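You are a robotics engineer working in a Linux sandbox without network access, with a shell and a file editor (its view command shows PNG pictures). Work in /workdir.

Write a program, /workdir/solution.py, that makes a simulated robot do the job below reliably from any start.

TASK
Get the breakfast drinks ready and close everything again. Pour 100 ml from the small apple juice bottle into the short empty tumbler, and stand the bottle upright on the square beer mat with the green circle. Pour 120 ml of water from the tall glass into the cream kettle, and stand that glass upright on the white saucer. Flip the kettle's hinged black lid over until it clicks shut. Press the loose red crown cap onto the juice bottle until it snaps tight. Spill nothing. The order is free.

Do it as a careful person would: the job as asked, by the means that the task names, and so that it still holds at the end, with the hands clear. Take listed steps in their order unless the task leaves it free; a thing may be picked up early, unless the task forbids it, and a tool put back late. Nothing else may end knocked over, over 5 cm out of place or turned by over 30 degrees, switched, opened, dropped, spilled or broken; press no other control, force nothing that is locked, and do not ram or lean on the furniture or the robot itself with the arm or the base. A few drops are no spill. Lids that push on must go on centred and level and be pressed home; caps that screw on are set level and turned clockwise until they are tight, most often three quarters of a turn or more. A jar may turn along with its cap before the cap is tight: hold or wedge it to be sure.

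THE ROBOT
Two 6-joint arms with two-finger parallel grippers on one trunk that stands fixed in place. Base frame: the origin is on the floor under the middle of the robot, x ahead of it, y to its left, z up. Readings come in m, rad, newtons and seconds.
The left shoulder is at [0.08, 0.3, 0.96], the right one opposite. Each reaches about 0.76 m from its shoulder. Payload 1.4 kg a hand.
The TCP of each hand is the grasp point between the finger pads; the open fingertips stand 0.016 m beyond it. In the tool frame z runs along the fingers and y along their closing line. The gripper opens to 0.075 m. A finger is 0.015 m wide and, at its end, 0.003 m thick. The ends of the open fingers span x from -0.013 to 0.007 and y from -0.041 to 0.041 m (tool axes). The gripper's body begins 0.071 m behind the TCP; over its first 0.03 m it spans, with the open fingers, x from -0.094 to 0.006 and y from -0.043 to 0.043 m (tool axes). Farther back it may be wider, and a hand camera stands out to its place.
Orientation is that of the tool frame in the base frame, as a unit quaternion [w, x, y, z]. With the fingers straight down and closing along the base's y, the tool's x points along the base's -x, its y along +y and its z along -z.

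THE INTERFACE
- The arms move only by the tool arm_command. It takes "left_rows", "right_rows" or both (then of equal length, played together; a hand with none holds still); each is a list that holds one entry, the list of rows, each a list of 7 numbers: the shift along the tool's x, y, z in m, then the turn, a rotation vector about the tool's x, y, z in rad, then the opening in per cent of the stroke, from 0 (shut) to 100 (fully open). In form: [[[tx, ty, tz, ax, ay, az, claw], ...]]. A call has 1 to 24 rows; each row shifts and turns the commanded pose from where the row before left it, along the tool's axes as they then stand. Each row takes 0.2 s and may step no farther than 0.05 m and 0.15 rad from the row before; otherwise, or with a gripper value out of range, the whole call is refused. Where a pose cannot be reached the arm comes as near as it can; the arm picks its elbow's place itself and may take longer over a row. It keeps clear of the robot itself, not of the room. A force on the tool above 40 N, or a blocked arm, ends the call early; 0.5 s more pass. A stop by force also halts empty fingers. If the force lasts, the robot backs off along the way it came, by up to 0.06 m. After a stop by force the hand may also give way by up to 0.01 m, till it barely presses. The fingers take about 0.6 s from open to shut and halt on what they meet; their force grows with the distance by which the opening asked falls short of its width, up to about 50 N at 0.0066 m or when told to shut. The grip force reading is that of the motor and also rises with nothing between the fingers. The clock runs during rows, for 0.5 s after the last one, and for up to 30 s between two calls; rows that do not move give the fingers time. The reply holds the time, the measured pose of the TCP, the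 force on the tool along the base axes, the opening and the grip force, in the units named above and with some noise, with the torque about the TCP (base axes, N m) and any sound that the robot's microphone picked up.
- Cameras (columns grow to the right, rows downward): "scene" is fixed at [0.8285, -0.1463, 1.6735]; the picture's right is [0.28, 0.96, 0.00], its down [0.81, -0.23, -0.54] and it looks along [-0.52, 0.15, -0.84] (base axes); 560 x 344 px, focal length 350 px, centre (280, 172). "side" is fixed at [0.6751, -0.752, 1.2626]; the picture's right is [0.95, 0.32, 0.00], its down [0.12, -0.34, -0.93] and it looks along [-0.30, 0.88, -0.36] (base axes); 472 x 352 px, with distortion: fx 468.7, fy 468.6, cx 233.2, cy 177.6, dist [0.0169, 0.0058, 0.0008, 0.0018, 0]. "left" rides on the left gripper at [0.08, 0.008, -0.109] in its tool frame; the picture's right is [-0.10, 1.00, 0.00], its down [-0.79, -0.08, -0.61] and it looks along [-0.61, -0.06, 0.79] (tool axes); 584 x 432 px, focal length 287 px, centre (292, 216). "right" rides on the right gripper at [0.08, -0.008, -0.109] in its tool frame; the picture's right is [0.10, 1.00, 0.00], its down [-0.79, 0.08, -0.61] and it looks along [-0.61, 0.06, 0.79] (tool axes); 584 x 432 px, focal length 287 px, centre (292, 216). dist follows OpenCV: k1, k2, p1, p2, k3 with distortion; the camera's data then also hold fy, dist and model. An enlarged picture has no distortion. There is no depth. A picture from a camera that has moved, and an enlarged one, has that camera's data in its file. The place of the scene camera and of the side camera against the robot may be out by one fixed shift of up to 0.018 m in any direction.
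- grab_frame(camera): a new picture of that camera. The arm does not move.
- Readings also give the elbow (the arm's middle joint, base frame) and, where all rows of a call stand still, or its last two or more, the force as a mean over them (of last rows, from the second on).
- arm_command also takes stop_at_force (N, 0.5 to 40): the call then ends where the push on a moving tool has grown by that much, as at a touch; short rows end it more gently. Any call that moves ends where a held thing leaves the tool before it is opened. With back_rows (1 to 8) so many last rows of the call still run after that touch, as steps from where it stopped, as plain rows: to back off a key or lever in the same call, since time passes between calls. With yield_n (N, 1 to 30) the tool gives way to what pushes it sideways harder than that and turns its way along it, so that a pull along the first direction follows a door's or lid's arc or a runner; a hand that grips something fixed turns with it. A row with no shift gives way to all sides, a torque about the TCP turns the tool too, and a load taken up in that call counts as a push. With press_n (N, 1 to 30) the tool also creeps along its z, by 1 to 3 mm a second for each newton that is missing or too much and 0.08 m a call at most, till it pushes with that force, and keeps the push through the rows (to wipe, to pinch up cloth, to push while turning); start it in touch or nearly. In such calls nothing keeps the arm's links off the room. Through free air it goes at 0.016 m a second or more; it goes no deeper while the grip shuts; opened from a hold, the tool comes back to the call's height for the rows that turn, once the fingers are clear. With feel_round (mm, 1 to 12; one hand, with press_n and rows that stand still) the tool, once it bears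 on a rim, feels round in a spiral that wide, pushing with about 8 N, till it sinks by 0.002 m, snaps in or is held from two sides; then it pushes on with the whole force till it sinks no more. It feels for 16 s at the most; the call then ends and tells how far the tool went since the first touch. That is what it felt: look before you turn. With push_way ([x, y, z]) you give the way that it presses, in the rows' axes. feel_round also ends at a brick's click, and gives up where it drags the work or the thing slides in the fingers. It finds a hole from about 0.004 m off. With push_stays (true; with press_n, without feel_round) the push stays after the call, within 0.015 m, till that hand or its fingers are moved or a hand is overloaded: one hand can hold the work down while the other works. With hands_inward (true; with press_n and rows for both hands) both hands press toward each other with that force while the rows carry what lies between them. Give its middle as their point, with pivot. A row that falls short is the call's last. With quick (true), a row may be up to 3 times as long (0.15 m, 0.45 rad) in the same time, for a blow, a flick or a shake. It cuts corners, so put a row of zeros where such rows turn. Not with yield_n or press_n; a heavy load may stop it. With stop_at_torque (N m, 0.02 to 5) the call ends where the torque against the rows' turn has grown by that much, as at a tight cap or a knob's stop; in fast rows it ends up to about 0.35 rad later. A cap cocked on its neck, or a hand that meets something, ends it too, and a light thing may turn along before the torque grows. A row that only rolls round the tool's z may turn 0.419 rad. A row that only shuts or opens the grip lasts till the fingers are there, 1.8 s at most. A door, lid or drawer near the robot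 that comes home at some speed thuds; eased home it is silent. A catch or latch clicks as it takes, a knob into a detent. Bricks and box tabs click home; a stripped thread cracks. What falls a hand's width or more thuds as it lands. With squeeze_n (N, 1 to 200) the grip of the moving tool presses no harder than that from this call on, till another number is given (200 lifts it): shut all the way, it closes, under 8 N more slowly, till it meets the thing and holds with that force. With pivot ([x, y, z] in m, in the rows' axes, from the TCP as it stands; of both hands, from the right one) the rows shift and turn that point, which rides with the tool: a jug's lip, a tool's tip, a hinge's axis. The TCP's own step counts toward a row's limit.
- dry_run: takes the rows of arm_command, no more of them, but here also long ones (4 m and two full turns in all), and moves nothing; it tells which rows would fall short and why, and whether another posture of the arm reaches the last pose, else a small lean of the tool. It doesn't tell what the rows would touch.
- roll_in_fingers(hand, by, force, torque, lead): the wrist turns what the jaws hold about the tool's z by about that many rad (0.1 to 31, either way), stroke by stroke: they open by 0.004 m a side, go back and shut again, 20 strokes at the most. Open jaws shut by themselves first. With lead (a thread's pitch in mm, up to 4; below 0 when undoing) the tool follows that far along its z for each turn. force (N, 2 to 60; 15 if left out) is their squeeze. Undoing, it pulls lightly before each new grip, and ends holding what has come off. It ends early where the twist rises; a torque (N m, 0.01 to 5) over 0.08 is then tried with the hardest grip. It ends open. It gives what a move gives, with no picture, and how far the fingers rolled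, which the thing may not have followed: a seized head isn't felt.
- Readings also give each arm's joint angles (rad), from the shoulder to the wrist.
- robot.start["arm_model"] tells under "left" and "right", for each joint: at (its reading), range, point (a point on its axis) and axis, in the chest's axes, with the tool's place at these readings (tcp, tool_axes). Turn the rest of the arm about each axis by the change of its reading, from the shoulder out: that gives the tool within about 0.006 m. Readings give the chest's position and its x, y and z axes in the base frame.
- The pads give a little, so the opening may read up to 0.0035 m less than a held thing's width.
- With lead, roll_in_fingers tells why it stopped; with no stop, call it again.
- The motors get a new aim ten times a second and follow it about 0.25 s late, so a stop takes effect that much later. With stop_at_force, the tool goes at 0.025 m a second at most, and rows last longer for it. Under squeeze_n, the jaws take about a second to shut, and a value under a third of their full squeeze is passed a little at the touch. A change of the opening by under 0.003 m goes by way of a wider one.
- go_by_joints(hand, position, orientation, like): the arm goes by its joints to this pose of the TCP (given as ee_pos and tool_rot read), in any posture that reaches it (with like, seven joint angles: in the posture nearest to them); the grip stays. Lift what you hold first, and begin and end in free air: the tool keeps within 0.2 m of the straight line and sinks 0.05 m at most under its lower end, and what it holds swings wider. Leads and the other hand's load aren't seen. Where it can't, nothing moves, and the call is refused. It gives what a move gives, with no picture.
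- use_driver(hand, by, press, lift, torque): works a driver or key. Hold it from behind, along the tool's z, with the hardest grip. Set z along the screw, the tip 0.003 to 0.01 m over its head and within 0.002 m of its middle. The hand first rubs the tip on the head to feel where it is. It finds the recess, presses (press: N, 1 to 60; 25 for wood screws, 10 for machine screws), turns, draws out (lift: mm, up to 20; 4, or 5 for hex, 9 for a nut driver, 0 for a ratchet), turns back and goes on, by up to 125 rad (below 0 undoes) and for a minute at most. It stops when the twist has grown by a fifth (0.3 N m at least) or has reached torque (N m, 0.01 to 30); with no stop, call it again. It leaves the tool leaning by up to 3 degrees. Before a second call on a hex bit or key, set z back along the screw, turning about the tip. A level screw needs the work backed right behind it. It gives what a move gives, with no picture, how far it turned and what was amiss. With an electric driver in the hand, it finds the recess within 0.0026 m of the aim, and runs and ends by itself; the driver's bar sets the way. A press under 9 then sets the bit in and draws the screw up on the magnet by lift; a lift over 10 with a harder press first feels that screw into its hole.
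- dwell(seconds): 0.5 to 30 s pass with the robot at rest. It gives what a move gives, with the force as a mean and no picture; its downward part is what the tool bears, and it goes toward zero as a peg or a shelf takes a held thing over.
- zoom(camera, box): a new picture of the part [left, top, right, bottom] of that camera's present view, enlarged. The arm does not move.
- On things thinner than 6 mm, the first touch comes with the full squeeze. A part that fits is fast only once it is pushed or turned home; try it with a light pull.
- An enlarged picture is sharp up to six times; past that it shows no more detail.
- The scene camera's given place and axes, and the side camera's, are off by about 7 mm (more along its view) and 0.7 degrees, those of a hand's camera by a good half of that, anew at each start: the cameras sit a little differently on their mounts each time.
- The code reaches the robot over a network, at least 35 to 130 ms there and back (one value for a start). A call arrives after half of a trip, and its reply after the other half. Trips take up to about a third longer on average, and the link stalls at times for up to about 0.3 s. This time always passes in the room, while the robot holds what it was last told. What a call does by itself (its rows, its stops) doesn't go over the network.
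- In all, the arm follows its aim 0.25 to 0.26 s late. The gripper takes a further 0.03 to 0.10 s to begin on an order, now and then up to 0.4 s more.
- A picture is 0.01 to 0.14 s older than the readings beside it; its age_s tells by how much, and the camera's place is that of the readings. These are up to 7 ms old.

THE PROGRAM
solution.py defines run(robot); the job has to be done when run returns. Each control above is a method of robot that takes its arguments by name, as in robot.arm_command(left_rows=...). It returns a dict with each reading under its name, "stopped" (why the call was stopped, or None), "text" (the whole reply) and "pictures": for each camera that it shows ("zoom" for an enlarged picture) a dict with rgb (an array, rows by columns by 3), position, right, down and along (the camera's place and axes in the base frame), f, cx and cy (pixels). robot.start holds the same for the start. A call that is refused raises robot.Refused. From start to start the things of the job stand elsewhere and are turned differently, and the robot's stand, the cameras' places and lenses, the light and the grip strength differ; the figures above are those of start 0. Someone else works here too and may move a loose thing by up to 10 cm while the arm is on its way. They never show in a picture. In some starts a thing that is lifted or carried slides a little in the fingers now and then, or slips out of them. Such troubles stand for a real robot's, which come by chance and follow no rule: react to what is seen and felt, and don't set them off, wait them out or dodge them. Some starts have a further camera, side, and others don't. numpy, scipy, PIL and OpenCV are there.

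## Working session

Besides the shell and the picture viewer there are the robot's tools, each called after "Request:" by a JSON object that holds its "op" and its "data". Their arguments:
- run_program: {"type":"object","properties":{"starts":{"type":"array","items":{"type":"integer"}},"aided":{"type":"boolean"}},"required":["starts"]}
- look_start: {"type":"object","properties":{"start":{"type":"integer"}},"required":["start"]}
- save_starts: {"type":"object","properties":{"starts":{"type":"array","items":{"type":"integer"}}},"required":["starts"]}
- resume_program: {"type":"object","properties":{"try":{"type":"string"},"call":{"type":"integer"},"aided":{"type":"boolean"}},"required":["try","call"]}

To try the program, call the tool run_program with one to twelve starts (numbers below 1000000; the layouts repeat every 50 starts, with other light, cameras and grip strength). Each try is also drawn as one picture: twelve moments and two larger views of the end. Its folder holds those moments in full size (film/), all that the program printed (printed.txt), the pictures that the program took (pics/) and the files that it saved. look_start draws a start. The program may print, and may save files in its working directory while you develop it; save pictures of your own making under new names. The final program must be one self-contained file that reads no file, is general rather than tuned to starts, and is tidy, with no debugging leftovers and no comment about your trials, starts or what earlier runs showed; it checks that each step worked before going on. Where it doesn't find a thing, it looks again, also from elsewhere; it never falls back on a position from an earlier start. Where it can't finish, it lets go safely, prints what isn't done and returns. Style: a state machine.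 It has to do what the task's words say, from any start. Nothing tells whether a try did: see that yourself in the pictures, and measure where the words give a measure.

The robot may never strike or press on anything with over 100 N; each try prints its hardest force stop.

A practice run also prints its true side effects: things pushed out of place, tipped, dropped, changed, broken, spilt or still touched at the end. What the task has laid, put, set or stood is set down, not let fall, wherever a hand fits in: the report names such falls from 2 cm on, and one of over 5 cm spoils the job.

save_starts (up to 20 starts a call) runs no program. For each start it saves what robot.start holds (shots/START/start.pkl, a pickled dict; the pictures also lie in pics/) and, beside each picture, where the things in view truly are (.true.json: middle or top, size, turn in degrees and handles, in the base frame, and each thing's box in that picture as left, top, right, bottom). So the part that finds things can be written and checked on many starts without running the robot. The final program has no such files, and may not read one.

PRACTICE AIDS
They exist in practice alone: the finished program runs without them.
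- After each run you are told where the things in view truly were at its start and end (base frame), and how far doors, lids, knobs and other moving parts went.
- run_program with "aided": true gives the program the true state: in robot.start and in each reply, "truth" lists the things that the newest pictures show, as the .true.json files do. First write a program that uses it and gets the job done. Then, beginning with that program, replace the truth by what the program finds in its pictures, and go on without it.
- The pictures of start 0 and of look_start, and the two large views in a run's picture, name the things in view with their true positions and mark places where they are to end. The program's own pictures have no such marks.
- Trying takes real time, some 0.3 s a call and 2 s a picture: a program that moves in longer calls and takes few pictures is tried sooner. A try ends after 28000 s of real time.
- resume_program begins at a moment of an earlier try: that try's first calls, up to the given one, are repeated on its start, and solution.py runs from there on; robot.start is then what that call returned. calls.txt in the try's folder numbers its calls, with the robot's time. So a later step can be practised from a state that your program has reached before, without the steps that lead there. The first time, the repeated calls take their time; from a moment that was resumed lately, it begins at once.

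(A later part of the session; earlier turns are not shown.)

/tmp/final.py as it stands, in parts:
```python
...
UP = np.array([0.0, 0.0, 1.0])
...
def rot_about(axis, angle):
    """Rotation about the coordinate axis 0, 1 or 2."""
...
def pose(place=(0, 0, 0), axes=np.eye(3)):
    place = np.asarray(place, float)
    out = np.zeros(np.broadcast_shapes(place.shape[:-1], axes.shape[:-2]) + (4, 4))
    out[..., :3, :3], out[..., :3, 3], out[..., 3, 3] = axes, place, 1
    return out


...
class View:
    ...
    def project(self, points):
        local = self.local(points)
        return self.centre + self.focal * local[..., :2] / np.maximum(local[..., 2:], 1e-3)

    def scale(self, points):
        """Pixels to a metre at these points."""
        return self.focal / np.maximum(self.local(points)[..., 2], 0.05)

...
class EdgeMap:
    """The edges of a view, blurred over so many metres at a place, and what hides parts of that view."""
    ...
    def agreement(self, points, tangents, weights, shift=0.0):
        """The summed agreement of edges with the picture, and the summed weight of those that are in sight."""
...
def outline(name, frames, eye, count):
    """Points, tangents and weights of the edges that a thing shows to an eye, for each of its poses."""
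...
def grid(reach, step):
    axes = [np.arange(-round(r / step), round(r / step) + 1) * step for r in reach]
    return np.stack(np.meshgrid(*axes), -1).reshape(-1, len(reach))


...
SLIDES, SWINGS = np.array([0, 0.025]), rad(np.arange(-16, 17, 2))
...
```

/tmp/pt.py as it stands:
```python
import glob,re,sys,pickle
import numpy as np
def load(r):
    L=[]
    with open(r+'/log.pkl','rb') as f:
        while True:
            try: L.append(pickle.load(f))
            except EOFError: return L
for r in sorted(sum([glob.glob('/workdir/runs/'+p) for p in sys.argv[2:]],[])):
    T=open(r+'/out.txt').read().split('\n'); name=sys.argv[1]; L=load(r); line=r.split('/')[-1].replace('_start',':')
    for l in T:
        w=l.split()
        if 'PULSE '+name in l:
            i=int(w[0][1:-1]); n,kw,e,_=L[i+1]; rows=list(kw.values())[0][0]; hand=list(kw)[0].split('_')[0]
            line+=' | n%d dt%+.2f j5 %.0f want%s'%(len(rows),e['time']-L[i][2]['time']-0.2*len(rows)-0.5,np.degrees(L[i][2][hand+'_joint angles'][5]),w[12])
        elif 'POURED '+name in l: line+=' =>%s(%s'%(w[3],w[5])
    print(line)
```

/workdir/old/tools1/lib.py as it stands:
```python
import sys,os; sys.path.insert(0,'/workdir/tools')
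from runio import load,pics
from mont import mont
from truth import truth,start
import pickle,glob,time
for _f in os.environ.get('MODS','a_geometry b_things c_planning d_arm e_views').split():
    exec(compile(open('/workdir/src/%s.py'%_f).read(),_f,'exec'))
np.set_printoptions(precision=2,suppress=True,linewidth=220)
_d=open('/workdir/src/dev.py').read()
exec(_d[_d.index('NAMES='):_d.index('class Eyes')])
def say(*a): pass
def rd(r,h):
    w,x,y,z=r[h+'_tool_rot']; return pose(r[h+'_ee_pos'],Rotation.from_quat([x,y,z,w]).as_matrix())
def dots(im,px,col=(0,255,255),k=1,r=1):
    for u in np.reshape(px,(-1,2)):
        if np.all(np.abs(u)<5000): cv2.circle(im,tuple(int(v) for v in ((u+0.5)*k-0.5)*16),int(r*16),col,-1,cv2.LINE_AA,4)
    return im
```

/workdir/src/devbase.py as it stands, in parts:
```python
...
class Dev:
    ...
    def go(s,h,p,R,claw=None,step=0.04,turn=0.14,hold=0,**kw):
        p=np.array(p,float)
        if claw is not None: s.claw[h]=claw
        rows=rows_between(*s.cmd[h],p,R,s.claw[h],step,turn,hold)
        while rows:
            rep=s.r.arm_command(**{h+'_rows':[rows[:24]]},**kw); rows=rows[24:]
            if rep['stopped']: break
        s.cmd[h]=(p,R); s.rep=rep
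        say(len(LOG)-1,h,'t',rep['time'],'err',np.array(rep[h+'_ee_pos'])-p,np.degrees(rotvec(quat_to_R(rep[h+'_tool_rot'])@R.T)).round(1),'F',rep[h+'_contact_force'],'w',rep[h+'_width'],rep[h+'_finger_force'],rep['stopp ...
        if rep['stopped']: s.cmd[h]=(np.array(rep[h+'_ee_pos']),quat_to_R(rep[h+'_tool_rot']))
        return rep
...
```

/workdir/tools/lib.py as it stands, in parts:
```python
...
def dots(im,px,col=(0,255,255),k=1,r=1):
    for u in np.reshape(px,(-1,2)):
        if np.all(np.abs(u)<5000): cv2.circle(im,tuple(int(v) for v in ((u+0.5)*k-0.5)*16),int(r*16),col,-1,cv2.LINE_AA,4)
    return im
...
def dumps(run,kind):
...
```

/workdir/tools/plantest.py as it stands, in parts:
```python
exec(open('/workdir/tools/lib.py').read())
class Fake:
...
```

View /workdir/view/m.png

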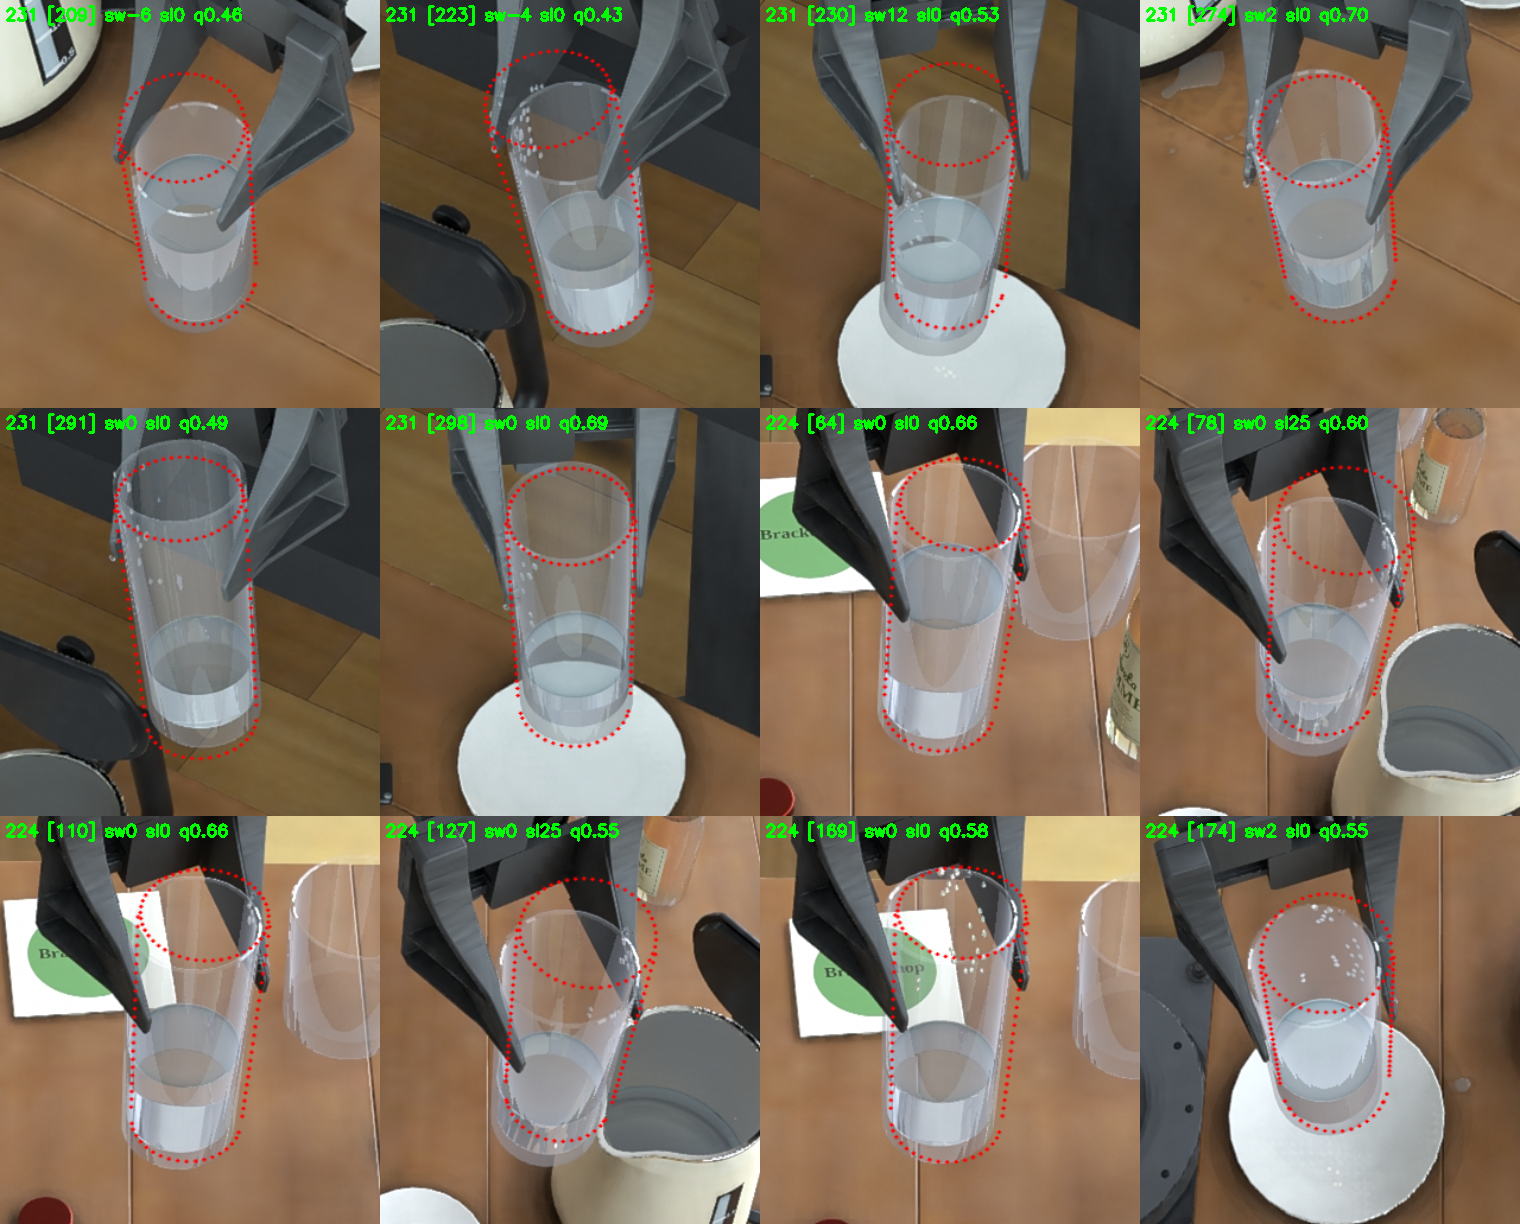

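```bash
cd /workdir && cat > /tmp/w9.py <<'E'
exec(open('/tmp/pt.py').read().split('for r in')[0])
name=sys.argv[1]
for r in sorted(sum([glob.glob('/workdir/runs/'+p) for p in sys.argv[2:]],[])):
    T=open(r+'/out.txt').read().split('\n'); L=load(r); a=None
    for l in T:
        w=l.split()
        if 'plan '+name in l: h=w[3]; gh=w[7]
        if 'grasp '+name in l: a=int(w[0][1:-1]); marks={}
        if a and 'grip '+name in l: marks[int(w[0][1:-1])]='<%s,%s>'%(w[4],w[6])
        if a and 'PULSE' in l: marks[int(w[0][1:-1])]='P'
        if a and 'down:' in l:
            b=int(w[0][1:-1]); s='';last=None
            w0=L[a][2][h+'_width']
            for i in range(a,b+1):
                x=L[i][2].get(h+'_width')
                if x is not None and x!=last: s+=' %+.0f'%(1e4*(x-w0)) if last else '%.1f/%.0fN'%(1e3*x,L[i][2][h+'_finger_force']); last=x
                if i in marks: s+=' '+marks[i]
            print(r.split('/')[-1].replace('_start',':'),gh[:-1],s,'dz',w[6][:-1]); a=None
E
python3 /tmp/w9.py glass '059_*' '06[0123]_*'
```

```text
059:150 109.1 59.1/50N -1 <0,0> P +1 <0,0> P <0,0> <0,0> dz -0.2
059:53 109.1 60.0/54N <0,0> P <-2,0> P -1 <0,0> +0 -1 <0,0> dz -3.5
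059:55 109.1 59.3/59N <0,0> P -2 <0,0> P <0,0> <-2,0> dz -3.9
059:57 109.1 60.0/55N <0,0> P <-2,0> P -4 -1 <-2,0> -3 <0,0> dz -1.8
059:66 109.1 60.0/55N <0,0> P <0,0> -1 <0,0> +0 P <0,0> -1 <0,0> <0,0> +2 dz 13.9
059:66 109.1 59.8/55N <4,0> P <0,0> <2,0> dz -0.6
059:66 109.1 59.3/55N <12,0> +2 P <0,0> -1 <16,0> +1 -1 dz 5.8
059:68 109.1 58.9/58N <2,0> -7 P <-2,0> P -4 <0,0> -8 <-2,0> dz -3.2
059:70 109.1 58.9/50N <0,0> P <0,0> P <0,0> -1 <0,0> -2 dz -1.8
059:73 109.1 59.3/57N <0,0> -4 -2 P -3 -14 <-2,0> P -20 <-6,0> <-4,0> dz -0.0
059:76 92.9 58.7/53N <0,0> P -1 <0,0> P <0,0> <0,0> dz 0.6
059:79 92.9 59.5/50N <0,0> P -1 <-6,0> -5 P -6 <-8,0> <-8,0> dz 2.4
059:81 109.1 59.5/59N <0,0> P -2 <0,0> P <0,0> <0,0> -7 dz -0.3
059:84 78.3 58.6/54N <0,0> P -1 <2,0> P <2,0> <0,0> dz -3.6
060:101 109.1 58.9/50N <0,0> P <0,0> <0,0> P -1 <0,0> <0,0> dz 4.1
060:119 109.1 60.0/58N <0,0> P <0,0> P <0,0> <0,0> dz 6.0
060:132 109.1 58.7/50N <0,0> -7 P <-2,0> P <-2,0> <-2,0> dz -0.5
060:66 109.1 60.2/55N <0,0> P -1 <-2,0> -6 <0,0> -7 -12 P -10 <-2,0> <2,0> dz 10.7
060:68 109.1 58.8/58N <2,0> -1 -8 P <-2,0> <-4,0> P <-2,0> -14 <0,0> dz 2.1
060:73 109.1 59.0/57N <0,0> P +2 <-2,0> P <-2,0> <0,0> dz -0.9
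060:76 92.9 58.7/53N <0,0> P <0,0> -12 -13 P <-4,0> P <-4,0> <-4,0> dz 1.9
060:79 78.3 59.1/50N <0,0> P -1 <0,0> <0,0> P <-2,0> <-2,0> dz 1.8
061:52 109.1 59.4/54N <0,0> P -1 <0,0> <0,0> P <0,0> <0,0> dz 2.6
061:54 109.1 58.7/52N <0,0> P <0,0> P -1 <0,0> <0,0> dz 1.4
061:57 109.1 60.0/55N <0,0> -5 P -6 <-2,0> P <-6,0> P <0,0> <-8,0> dz 9.6
061:57 109.1 58.7/55N <0,0> <0,0> -1 dz -0.4
061:58 109.1 58.5/56N +6 <0,0> -1 P <0,0> <-2,0> -5 P <0,0> <-4,0> P <0,0> <-4,0> dz 0.2
061:60 109.1 58.8/54N -2 <0,0> P <0,0> P <0,0> <0,0> dz -0.9
061:61 109.1 59.6/52N <0,0> P <0,0> P -10 <0,0> -15 <-2,0> dz 2.6
061:68 109.1 58.6/58N <0,0> P -1 <0,0> P <0,0> -2 <-2,0> dz -1.6
061:73 109.1 59.0/57N <0,0> -5 -8 P <-4,0> P <-4,0> <-2,0> dz -1.3
061:75 109.1 59.1/52N <0,0> -1 P <-2,0> P <-2,0> <0,0> dz 2.9
061:78 109.1 59.4/56N <0,0> P -5 +1 <-2,0> <-4,0> P <-6,0> P <-4,0> <-4,0> +2 dz 8.8
061:80 109.1 58.7/56N <0,0> P -1 <0,0> P <0,0> <0,0> dz 2.8
061:83 109.1 59.9/60N <0,0> P <0,0> P <0,0> <0,0> dz -1.5
062:200 109.1 59.2/49N <0,0> P -1 <0,0> P <0,0> <0,0> dz -0.1
062:201 109.1 58.9/50N <0,0> P -2 +2 <0,0> +0 P <2,0> <0,0> dz 3.1
062:203 109.1 59.9/54N <0,0> P +1 <-2,0> <0,0> P <-2,0> <0,0> dz -2.6
062:205 109.1 59.4/59N <0,0> -1 P -5 <-4,0> P -8 <-2,0> P -5 -3 <0,25> +1 dz -3.8
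062:205 109.1 58.9/59N <0,0> -2 <-4,0> +1 dz 0.4
062:206 109.1 58.8/60N <0,0> P <0,0> <0,0> -1 P <0,0> <0,0> dz -1.8
062:209 109.1 59.8/51N <0,0> P -8 <0,0> P <0,0> <-2,0> dz 0.6
062:212 109.1 59.8/53N <0,0> P <0,0> P <0,0> <-4,0> dz 0.1
062:213 109.1 58.7/55N <0,0> P -2 <0,0> P -7 <-2,0> <-2,0> dz 2.6
062:214 109.1 58.2/54N <0,0> P <0,0> P <0,0> <0,0> dz 2.2
062:215 109.1 59.4/50N <0,0> -3 P <-2,0> P <-2,0> <-2,0> dz -2.3
062:216 109.1 60.1/55N <0,0> P -3 <-2,0> -5 <-2,0> -8 -18 P <-4,0> <-4,0> P -27 <-10,0> -33 <-4,0> dz 10.0
062:217 109.1 59.9/55N <0,0> P <0,0> P <0,0> <0,0> dz 3.2
063:218 109.1 59.2/58N <0,0> -8 P -14 <-2,0> <-2,0> -24 P <0,0> <-6,0> P <0,0> <-6,0> dz 1.3
063:219 109.1 59.9/58N <0,0> P +2 <0,0> P <0,0> <0,0> dz 5.0
063:220 109.1 58.7/50N <0,0> P -4 <-4,0> P -6 <-8,0> <-6,0> dz 0.0
063:221 93.7 58.2/56N <0,0> P <0,0> P <0,0> <0,0> dz -2.2
063:222 109.1 59.2/53N <0,0> P -2 <0,0> P <0,0> <0,0> dz 0.5
063:224 109.1 59.6/55N <0,0> P <0,25> dz -19.0
063:224 109.1 58.8/57N <0,0> P <0,25> dz -17.0
063:224 109.1 59.7/56N <0,0> <2,0> dz 10.6
063:226 92.9 58.6/54N +2 +3 <0,0> P <0,0> P <0,0> <0,0> +2 dz 0.5
063:227 93.7 59.1/60N <0,0> P -3 <0,0> P <0,0> -1 <-2,0> dz 5.3
063:229 92.9 59.7/50N <0,0> -5 P <0,0> -8 <0,0> -7 -5 P <0,0> <0,0> dz 1.8
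063:231 109.1 59.4/59N +4 +6 <-6,0> P +2 <-4,0> -1 <12,0> +0 -5 dz 39.4
063:231 109.1 59.3/59N <2,0> P <0,0> <0,0> dz 1.0
063:232 109.1 58.6/50N <0,0> -4 P <0,0> P <0,0> <0,0> dz -1.6
063:234 78.3 59.0/54N <0,0> P <0,0> P -6 <0,0> <0,0> dz -2.9
```

```bash
cd /workdir && cat > /tmp/g6.py <<'E'
exec(open('/workdir/tools/lib.py').read())
from PIL import Image
ims=[]
for run in sys.argv[1:]:
    T=open('/workdir/runs/%s/out.txt'%run).read().split('\n')
    for name in ('glass','bottle'):
        g=[int(l.split()[0][1:-1]) for l in T if 'grasp '+name in l][0]
        e=[e for e in dumps(run,'locate') if e['name']==name and e['call']<g][-1]
        v=e['views'][-1]; im=v.rgb.copy()
        p,_,_=outline(name,pose(e['around']),v.camera[:3,3],48); dots(im,v.project(p),(255,0,0))
        im=cv2.resize(im,(500,400)); cv2.putText(im,'%s %s'%(run[9:],v.name),(5,20),0,0.55,(0,255,0),2); ims.append(im)
ims+=[ims[0]*0]*(-len(ims)%3)
Image.fromarray(np.vstack([np.hstack(ims[k:k+3]) for k in range(0,len(ims),3)])).save('/workdir/view/m.png')
E
OMP_NUM_THREADS=1 python3 /tmp/g6.py 063_start231 063_start221 063_start234; cat > /tmp/g7.py <<'E'
exec(open('/workdir/tools/lib.py').read())
S=np.arange(0,0.0501,0.005)
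for r in sorted(glob.glob('/workdir/runs/063_*')):
    run=r.split('/')[-1]
    for e in dumps(run,'grip'):
        if e['name']!='glass': continue
        name=e['name']; view=e['views'][0]; tool=e['tool']; first=np.linalg.inv(tool)@e['first']; place=e['held'][:3,3]
        swings, slides = (values.ravel() for values in np.meshgrid(SWINGS, S))
        grips = pose(axes=rot_about(1, swings)) @ first @ pose(-slides[:, None] * UP)
        shifts = grid([0.012, 0.012], 0.0015)[:, None, None]
        edges = outline(name, tool @ grips, view.camera[:3, 3], 48)
        edge_map = EdgeMap(view, place, 0.0008, e['blockers'])
        scores, seen = np.array(edge_map.agreement(*edges, shifts * view.scale(place))) / edges[2].shape[-1]
        out=''
        for s in S[::2]:
            m=np.isclose(slides,s); sc=scores[:,m]; b=np.unravel_index(sc.argmax(),sc.shape)
            out+=' | %2.0f %3.0f (%3.0f,%3.0f)'%(100*sc[b],np.degrees(swings[m][b[1]]),*(1e3*shifts[b[0],0,0]))
        print(run[9:],'%3d'%e['call'],out)
E
OMP_NUM_THREADS=1 python3 /tmp/g7.py
```

```text
218  64  | 37   0 (  0, -2) | 38   0 (  0, -8) | 26  -2 ( -3,-12) | 18   0 (  0,-10) | 18  -2 ( -3,  9) | 19   0 (  0,-12)
218  79  | 38  -2 ( -8, -2) | 36  -2 ( -6, -9) | 26  -2 ( -6,-10) | 22  -2 ( -6, -9) | 22  -2 ( -6,-10) | 20  -2 ( -6,-12)
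218  86  | 34  -2 ( -2, -2) | 33   0 ( -2, -9) | 25  -2 ( -2,-12) | 19  -6 ( -8,-10) | 14  -8 (-10,-12) | 13  -6 ( -8, -8)
218 108  | 23  -6 (-12,  3) | 24  -6 (-12, -5) | 24  -6 (-12,-10) | 18   4 ( -9, 12) | 18   4 ( -8,  3) | 18   4 ( -6, -3)
218 115  | 28  -6 ( -8,  6) | 26  -6 ( -9,  0) | 26  -8 (-12, -9) | 23  -8 (-12,-12) | 21  -6 (-10,-12) | 16  -6 ( -9, -8)
218 137  | 27  -4 (-12,  2) | 32  -4 (-12, -6) | 25  -4 (-10,-12) | 19  -4 (-12, -8) | 21  -4 (-12,-10) | 19  -2 (-12, -2)
218 144  | 30  -6 ( -6,  6) | 27  -6 ( -8,  0) | 27  -8 (-10,-10) | 24  -6 ( -8,-10) | 22  -8 (-10,-12) | 14  -8 ( -9,  5)
219  64  | 68   0 ( -2, -2) | 63   0 (  0,-10) | 35   0 ( -2, -6) | 30   0 (  0,-12) | 29   0 ( -2,  9) | 30  -2 (  2,  0)
219  80  | 58   0 ( -3,  2) | 52   0 ( -5, -9) | 31   0 ( -5,-12) | 28   0 ( -5,-10) | 25   0 ( -5,-12) | 24   0 ( -5,-12)
219  99  | 59   0 ( -3,  2) | 55   0 ( -5, -9) | 29   0 ( -5,-10) | 28   0 ( -5,-10) | 26   0 ( -5, -9) | 24   0 ( -5,-12)
219 106  | 48   0 (  2,  2) | 49   0 (  0, -9) | 28   0 (  0, -8) | 26   0 (  0, -8) | 25   0 (  0,-12) | 25   0 (  0, -9)
220 210  | 17   0 ( -2, -5) | 12  -2 ( -2,-12) |  4 -14 (  3, 12) |  4 -12 (  0,  3) |  4 -12 ( -2, -6) |  3 -16 ( 12,  6)
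220 224  | 47  -4 ( -3, -6) | 26  -4 ( -3,-12) | 20  -4 ( -3, -9) | 22  -4 ( -3, -9) | 22  -4 ( -3, -8) | 21  -4 ( -3,-10)
220 243  | 46  -8 ( -6, -6) | 24  -8 ( -6, -9) | 20  -6 ( -5, -9) | 22  -6 ( -5, -3) | 24  -6 ( -5,-12) | 18  -6 ( -5,-10)
220 250  | 46  -6 ( -5, -3) | 43  -6 ( -5,-12) | 28  -6 ( -5, -8) | 29  -6 ( -5, -6) | 28  -8 ( -8,-12) | 26  -6 ( -5,-10)
221  65  | 51   0 (  2,  2) | 50   2 (  3, -5) | 44  -2 (  3, -9) | 48  10 (  2, 12) | 45  10 (  2,  9) | 39  10 (  3,  8)
221  80  | 58   0 (  2,  0) | 56  -2 (  2, -6) | 50  -2 (  2,-12) | 40   2 (  0,-10) | 34  10 ( -3,  0) | 30  12 ( -3,  0)
221  99  | 57   0 (  2,  0) | 55   2 (  0, -9) | 48  -2 (  2,-12) | 38   2 (  0,-10) | 36  14 ( -3,  6) | 30   6 ( -2,-12)
221 106  | 57   0 (  8, -5) | 51   0 (  9,-12) | 42   2 ( 10,-12) | 33   0 (  9,-12) | 31   2 ( 10,-12) | 31   2 ( 10,-12)
222  66  | 52   0 (  3,  0) | 52   0 (  5, -9) | 31   2 (  5,-12) | 26   2 (  6,-12) | 33  -2 (  0,  9) | 34  -2 (  2,  0)
222  80  | 64   0 (  0,  0) | 59   0 (  0, -9) | 34   4 ( -3,-10) | 28   8 ( -6,-12) | 23  12 (-10,-10) | 21   4 ( -3, -9)
222 100  | 63   0 (  0,  0) | 59   0 (  0, -9) | 33   4 ( -3,-10) | 27   8 ( -8,-12) | 24  12 (-10,-12) | 19   2 ( -2,-10)
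222 107  | 59   0 (  3, -2) | 58   0 (  2,-10) | 36   4 (  0,-10) | 31  10 ( -3, -9) | 23  16 ( -8, -3) | 22  14 ( -8,-12)
224  64  | 62   0 ( -5,  3) | 60   0 ( -3, -5) | 56  -2 ( -3,-12) | 32   4 (  2, -9) | 38  -4 ( -8, 10) | 40  -4 ( -6,  3)
224  78  | 44  -2 ( -8,  9) | 52   0 ( -6,  8) | 54   0 ( -6,  3) | 47   0 ( -5, -2) | 41  -2 ( -6, -9) | 38   0 ( -3,-10)
224 110  | 62   0 ( -5,  5) | 56   0 ( -5, -3) | 52  -2 ( -5,-10) | 34   2 ( -2,-10) | 28   0 ( -5, -8) | 29  -2 ( -5,-12)
224 127  | 41  -2 ( -9, 10) | 54   0 ( -8,  9) | 51   0 ( -6,  5) | 41   2 ( -5, -2) | 39  -2 ( -8, -8) | 37  -2 ( -6,-12)
224 169  | 54   0 ( -5,  0) | 52   0 ( -5, -6) | 44   0 ( -5,-12) | 26   0 ( -5, -3) | 25  -2 ( -6,  3) | 26  -2 ( -6, -5)
224 174  | 49   4 ( -8,  3) | 48   0 ( -5, -2) | 47   2 ( -6, -6) | 41  -2 ( -6,-12) | 34   0 ( -6,-12) | 31   2 ( -5,-10)
226 194  | 49   0 (  2, -2) | 46   0 (  0, -9) | 31  -2 ( -3,-12) | 25   0 (  0,-12) | 24   0 (  0,-10) | 25   0 (  0,-10)
226 208  | 61   0 (  3,  0) | 50  -2 ( -2, -8) | 38   6 (  5, -3) | 34   4 (  0,-10) | 35   8 (  3,-10) | 30  10 (  5,-12)
226 227  | 60   0 (  3,  0) | 51  -2 ( -2, -8) | 38   4 (  3, -6) | 35   4 (  2,-10) | 34   8 (  5,-10) | 33  10 (  5,-12)
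226 234  | 45   0 (  3, -3) | 40   0 (  2,-10) | 26   0 (  2,-12) | 26   0 (  2, -9) | 24   0 (  2,-12) | 21   0 (  2,-10)
227  65  | 48   0 (  2, -2) | 48   0 (  2,-10) | 26   0 (  2,-12) | 20   0 (  2,-12) | 21  -2 (  0,  9) | 20  -2 (  0,  2)
227  79  | 59   0 (  6,  2) | 53   2 (  5,-10) | 42   2 (  5, -9) | 34   4 (  5,-12) | 26   2 (  6, -6) | 27   4 (  6,-10)
227  98  | 57   0 (  6,  0) | 53   2 (  3,-10) | 39   0 (  3,-10) | 31   4 (  5,-12) | 26   4 (  5,-12) | 25   4 (  6,-10)
227 105  | 55   0 (  8,  0) | 54  -2 (  5, -8) | 35  -4 (  0,-12) | 27  -2 (  3,-12) | 24  -2 (  3,-12) | 22  -2 (  3,-12)
229 211  | 21   2 (  0,  0) | 21   0 (  3, -6) | 19   2 (  6,-12) | 11  -4 (  3,-12) | 10   0 ( -5,  8) | 10  -2 ( -2,  2)
229 225  | 14  -4 ( -2,  0) | 14  -4 (  2, -5) | 14  -4 (  5, -9) | 14 -16 ( -9,-12) | 14 -12 ( -3,-10) | 13 -14 ( -5,-12)
229 232  | 13 -16 (  5,-12) |  9   8 ( -6, -2) |  9  10 ( -6, -8) |  8  14 ( -8,-12) |  9 -12 ( 10, 12) | 10 -12 ( 10, 12)
229 256  | 14  -4 ( -2,  0) | 14  -2 (  5, -5) | 14  -2 (  8, -9) | 14 -14 ( -5,-12) | 14  -8 (  5,-12) | 13 -14 ( -5,-10)
229 263  | 14 -16 (  5,-12) |  9 -14 (  2,-12) |  9  10 ( -6, -8) |  8  14 ( -8,-12) |  9 -12 ( 10, 12) | 10 -12 ( 10, 12)
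231 209  | 42  -6 (  5, -3) | 42  -2 (  3, 10) | 44  -4 (  3,  3) | 39  -4 (  3, -3) | 36  -4 (  3, -9) | 33  -2 (  0,-12)
231 223  | 40  -4 (  6,  3) | 42  -4 (  5, -5) | 43  -4 (  6,  2) | 40   0 ( -2,-10) | 38  -2 (  2,-12) | 28  -4 (  5, -8)
231 230  | 50   8 ( -2, 12) | 52   6 ( -2,  9) | 48   4 ( -3,  3) | 45   4 ( -3, -2) | 41   4 ( -3, -6) | 45  10 ( -2, 10)
231 274  | 58   2 ( -3, -5) | 54   2 ( -5, -9) | 48   2 ( -5,-12) | 39   2 ( -5, -9) | 36   4 ( -6, -9) | 37   4 ( -8,-12)
231 291  | 54   0 (  0,-10) | 42   2 (  0,-10) | 34   6 ( -3,-12) | 28  10 ( -9,-10) | 28   4 (  0,  0) | 30   2 (  0, -9)
231 298  | 60   0 (  0, -3) | 58  -2 (  0,-10) | 42  10 (  2,  5) | 38  10 (  2,  2) | 35  10 (  2, -3) | 37  14 (  2,  2)
232  65  | 57   0 (  2,  0) | 53   2 (  3, -8) | 50  -2 (  2,-12) | 36   0 (  5,-12) | 31   2 (  5,-10) | 35  -2 (  0,  0)
232  80  | 52   2 ( -3, -5) | 54   2 ( -5,-10) | 36   0 ( -3,-10) | 38   2 ( -6,-12) | 24   4 ( -9,-12) | 20   2 ( -6, -9)
232  99  | 50   0 ( -2, -3) | 53   2 ( -5,-10) | 36   0 ( -3,-10) | 35   2 ( -5,-12) | 25   4 ( -8,-12) | 21   2 ( -5,-12)
232 106  | 60   0 (  3, -2) | 56   2 (  2,-10) | 41   0 (  3,-12) | 35   4 (  5,-10) | 28   6 (  8,-12) | 27   8 (  9,-12)
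234 215  | 41   0 (  2,  0) | 42   0 (  2, -9) | 23  -2 (  2, -8) | 20   0 (  2,-12) | 25  -2 (  2, 10) | 23  -2 (  2,  2)
234 229  | 58   0 (  8,  5) | 60   0 (  6, -5) | 43  -2 (  5,-12) | 34   2 (  6,-12) | 30   2 (  8,  5) | 33   0 (  6, -5)
234 248  | 59   0 (  6,  3) | 54   0 (  6, -8) | 40   0 (  6,-10) | 33   2 (  6,-12) | 30   0 (  6,  3) | 32   0 (  6, -6)
234 255  | 57   0 (  6, -6) | 44   0 (  5,-12) | 24   0 (  6, -6) | 24   0 (  5,-12) | 22   0 (  6, -6) | 22   0 (  5,-12)
```

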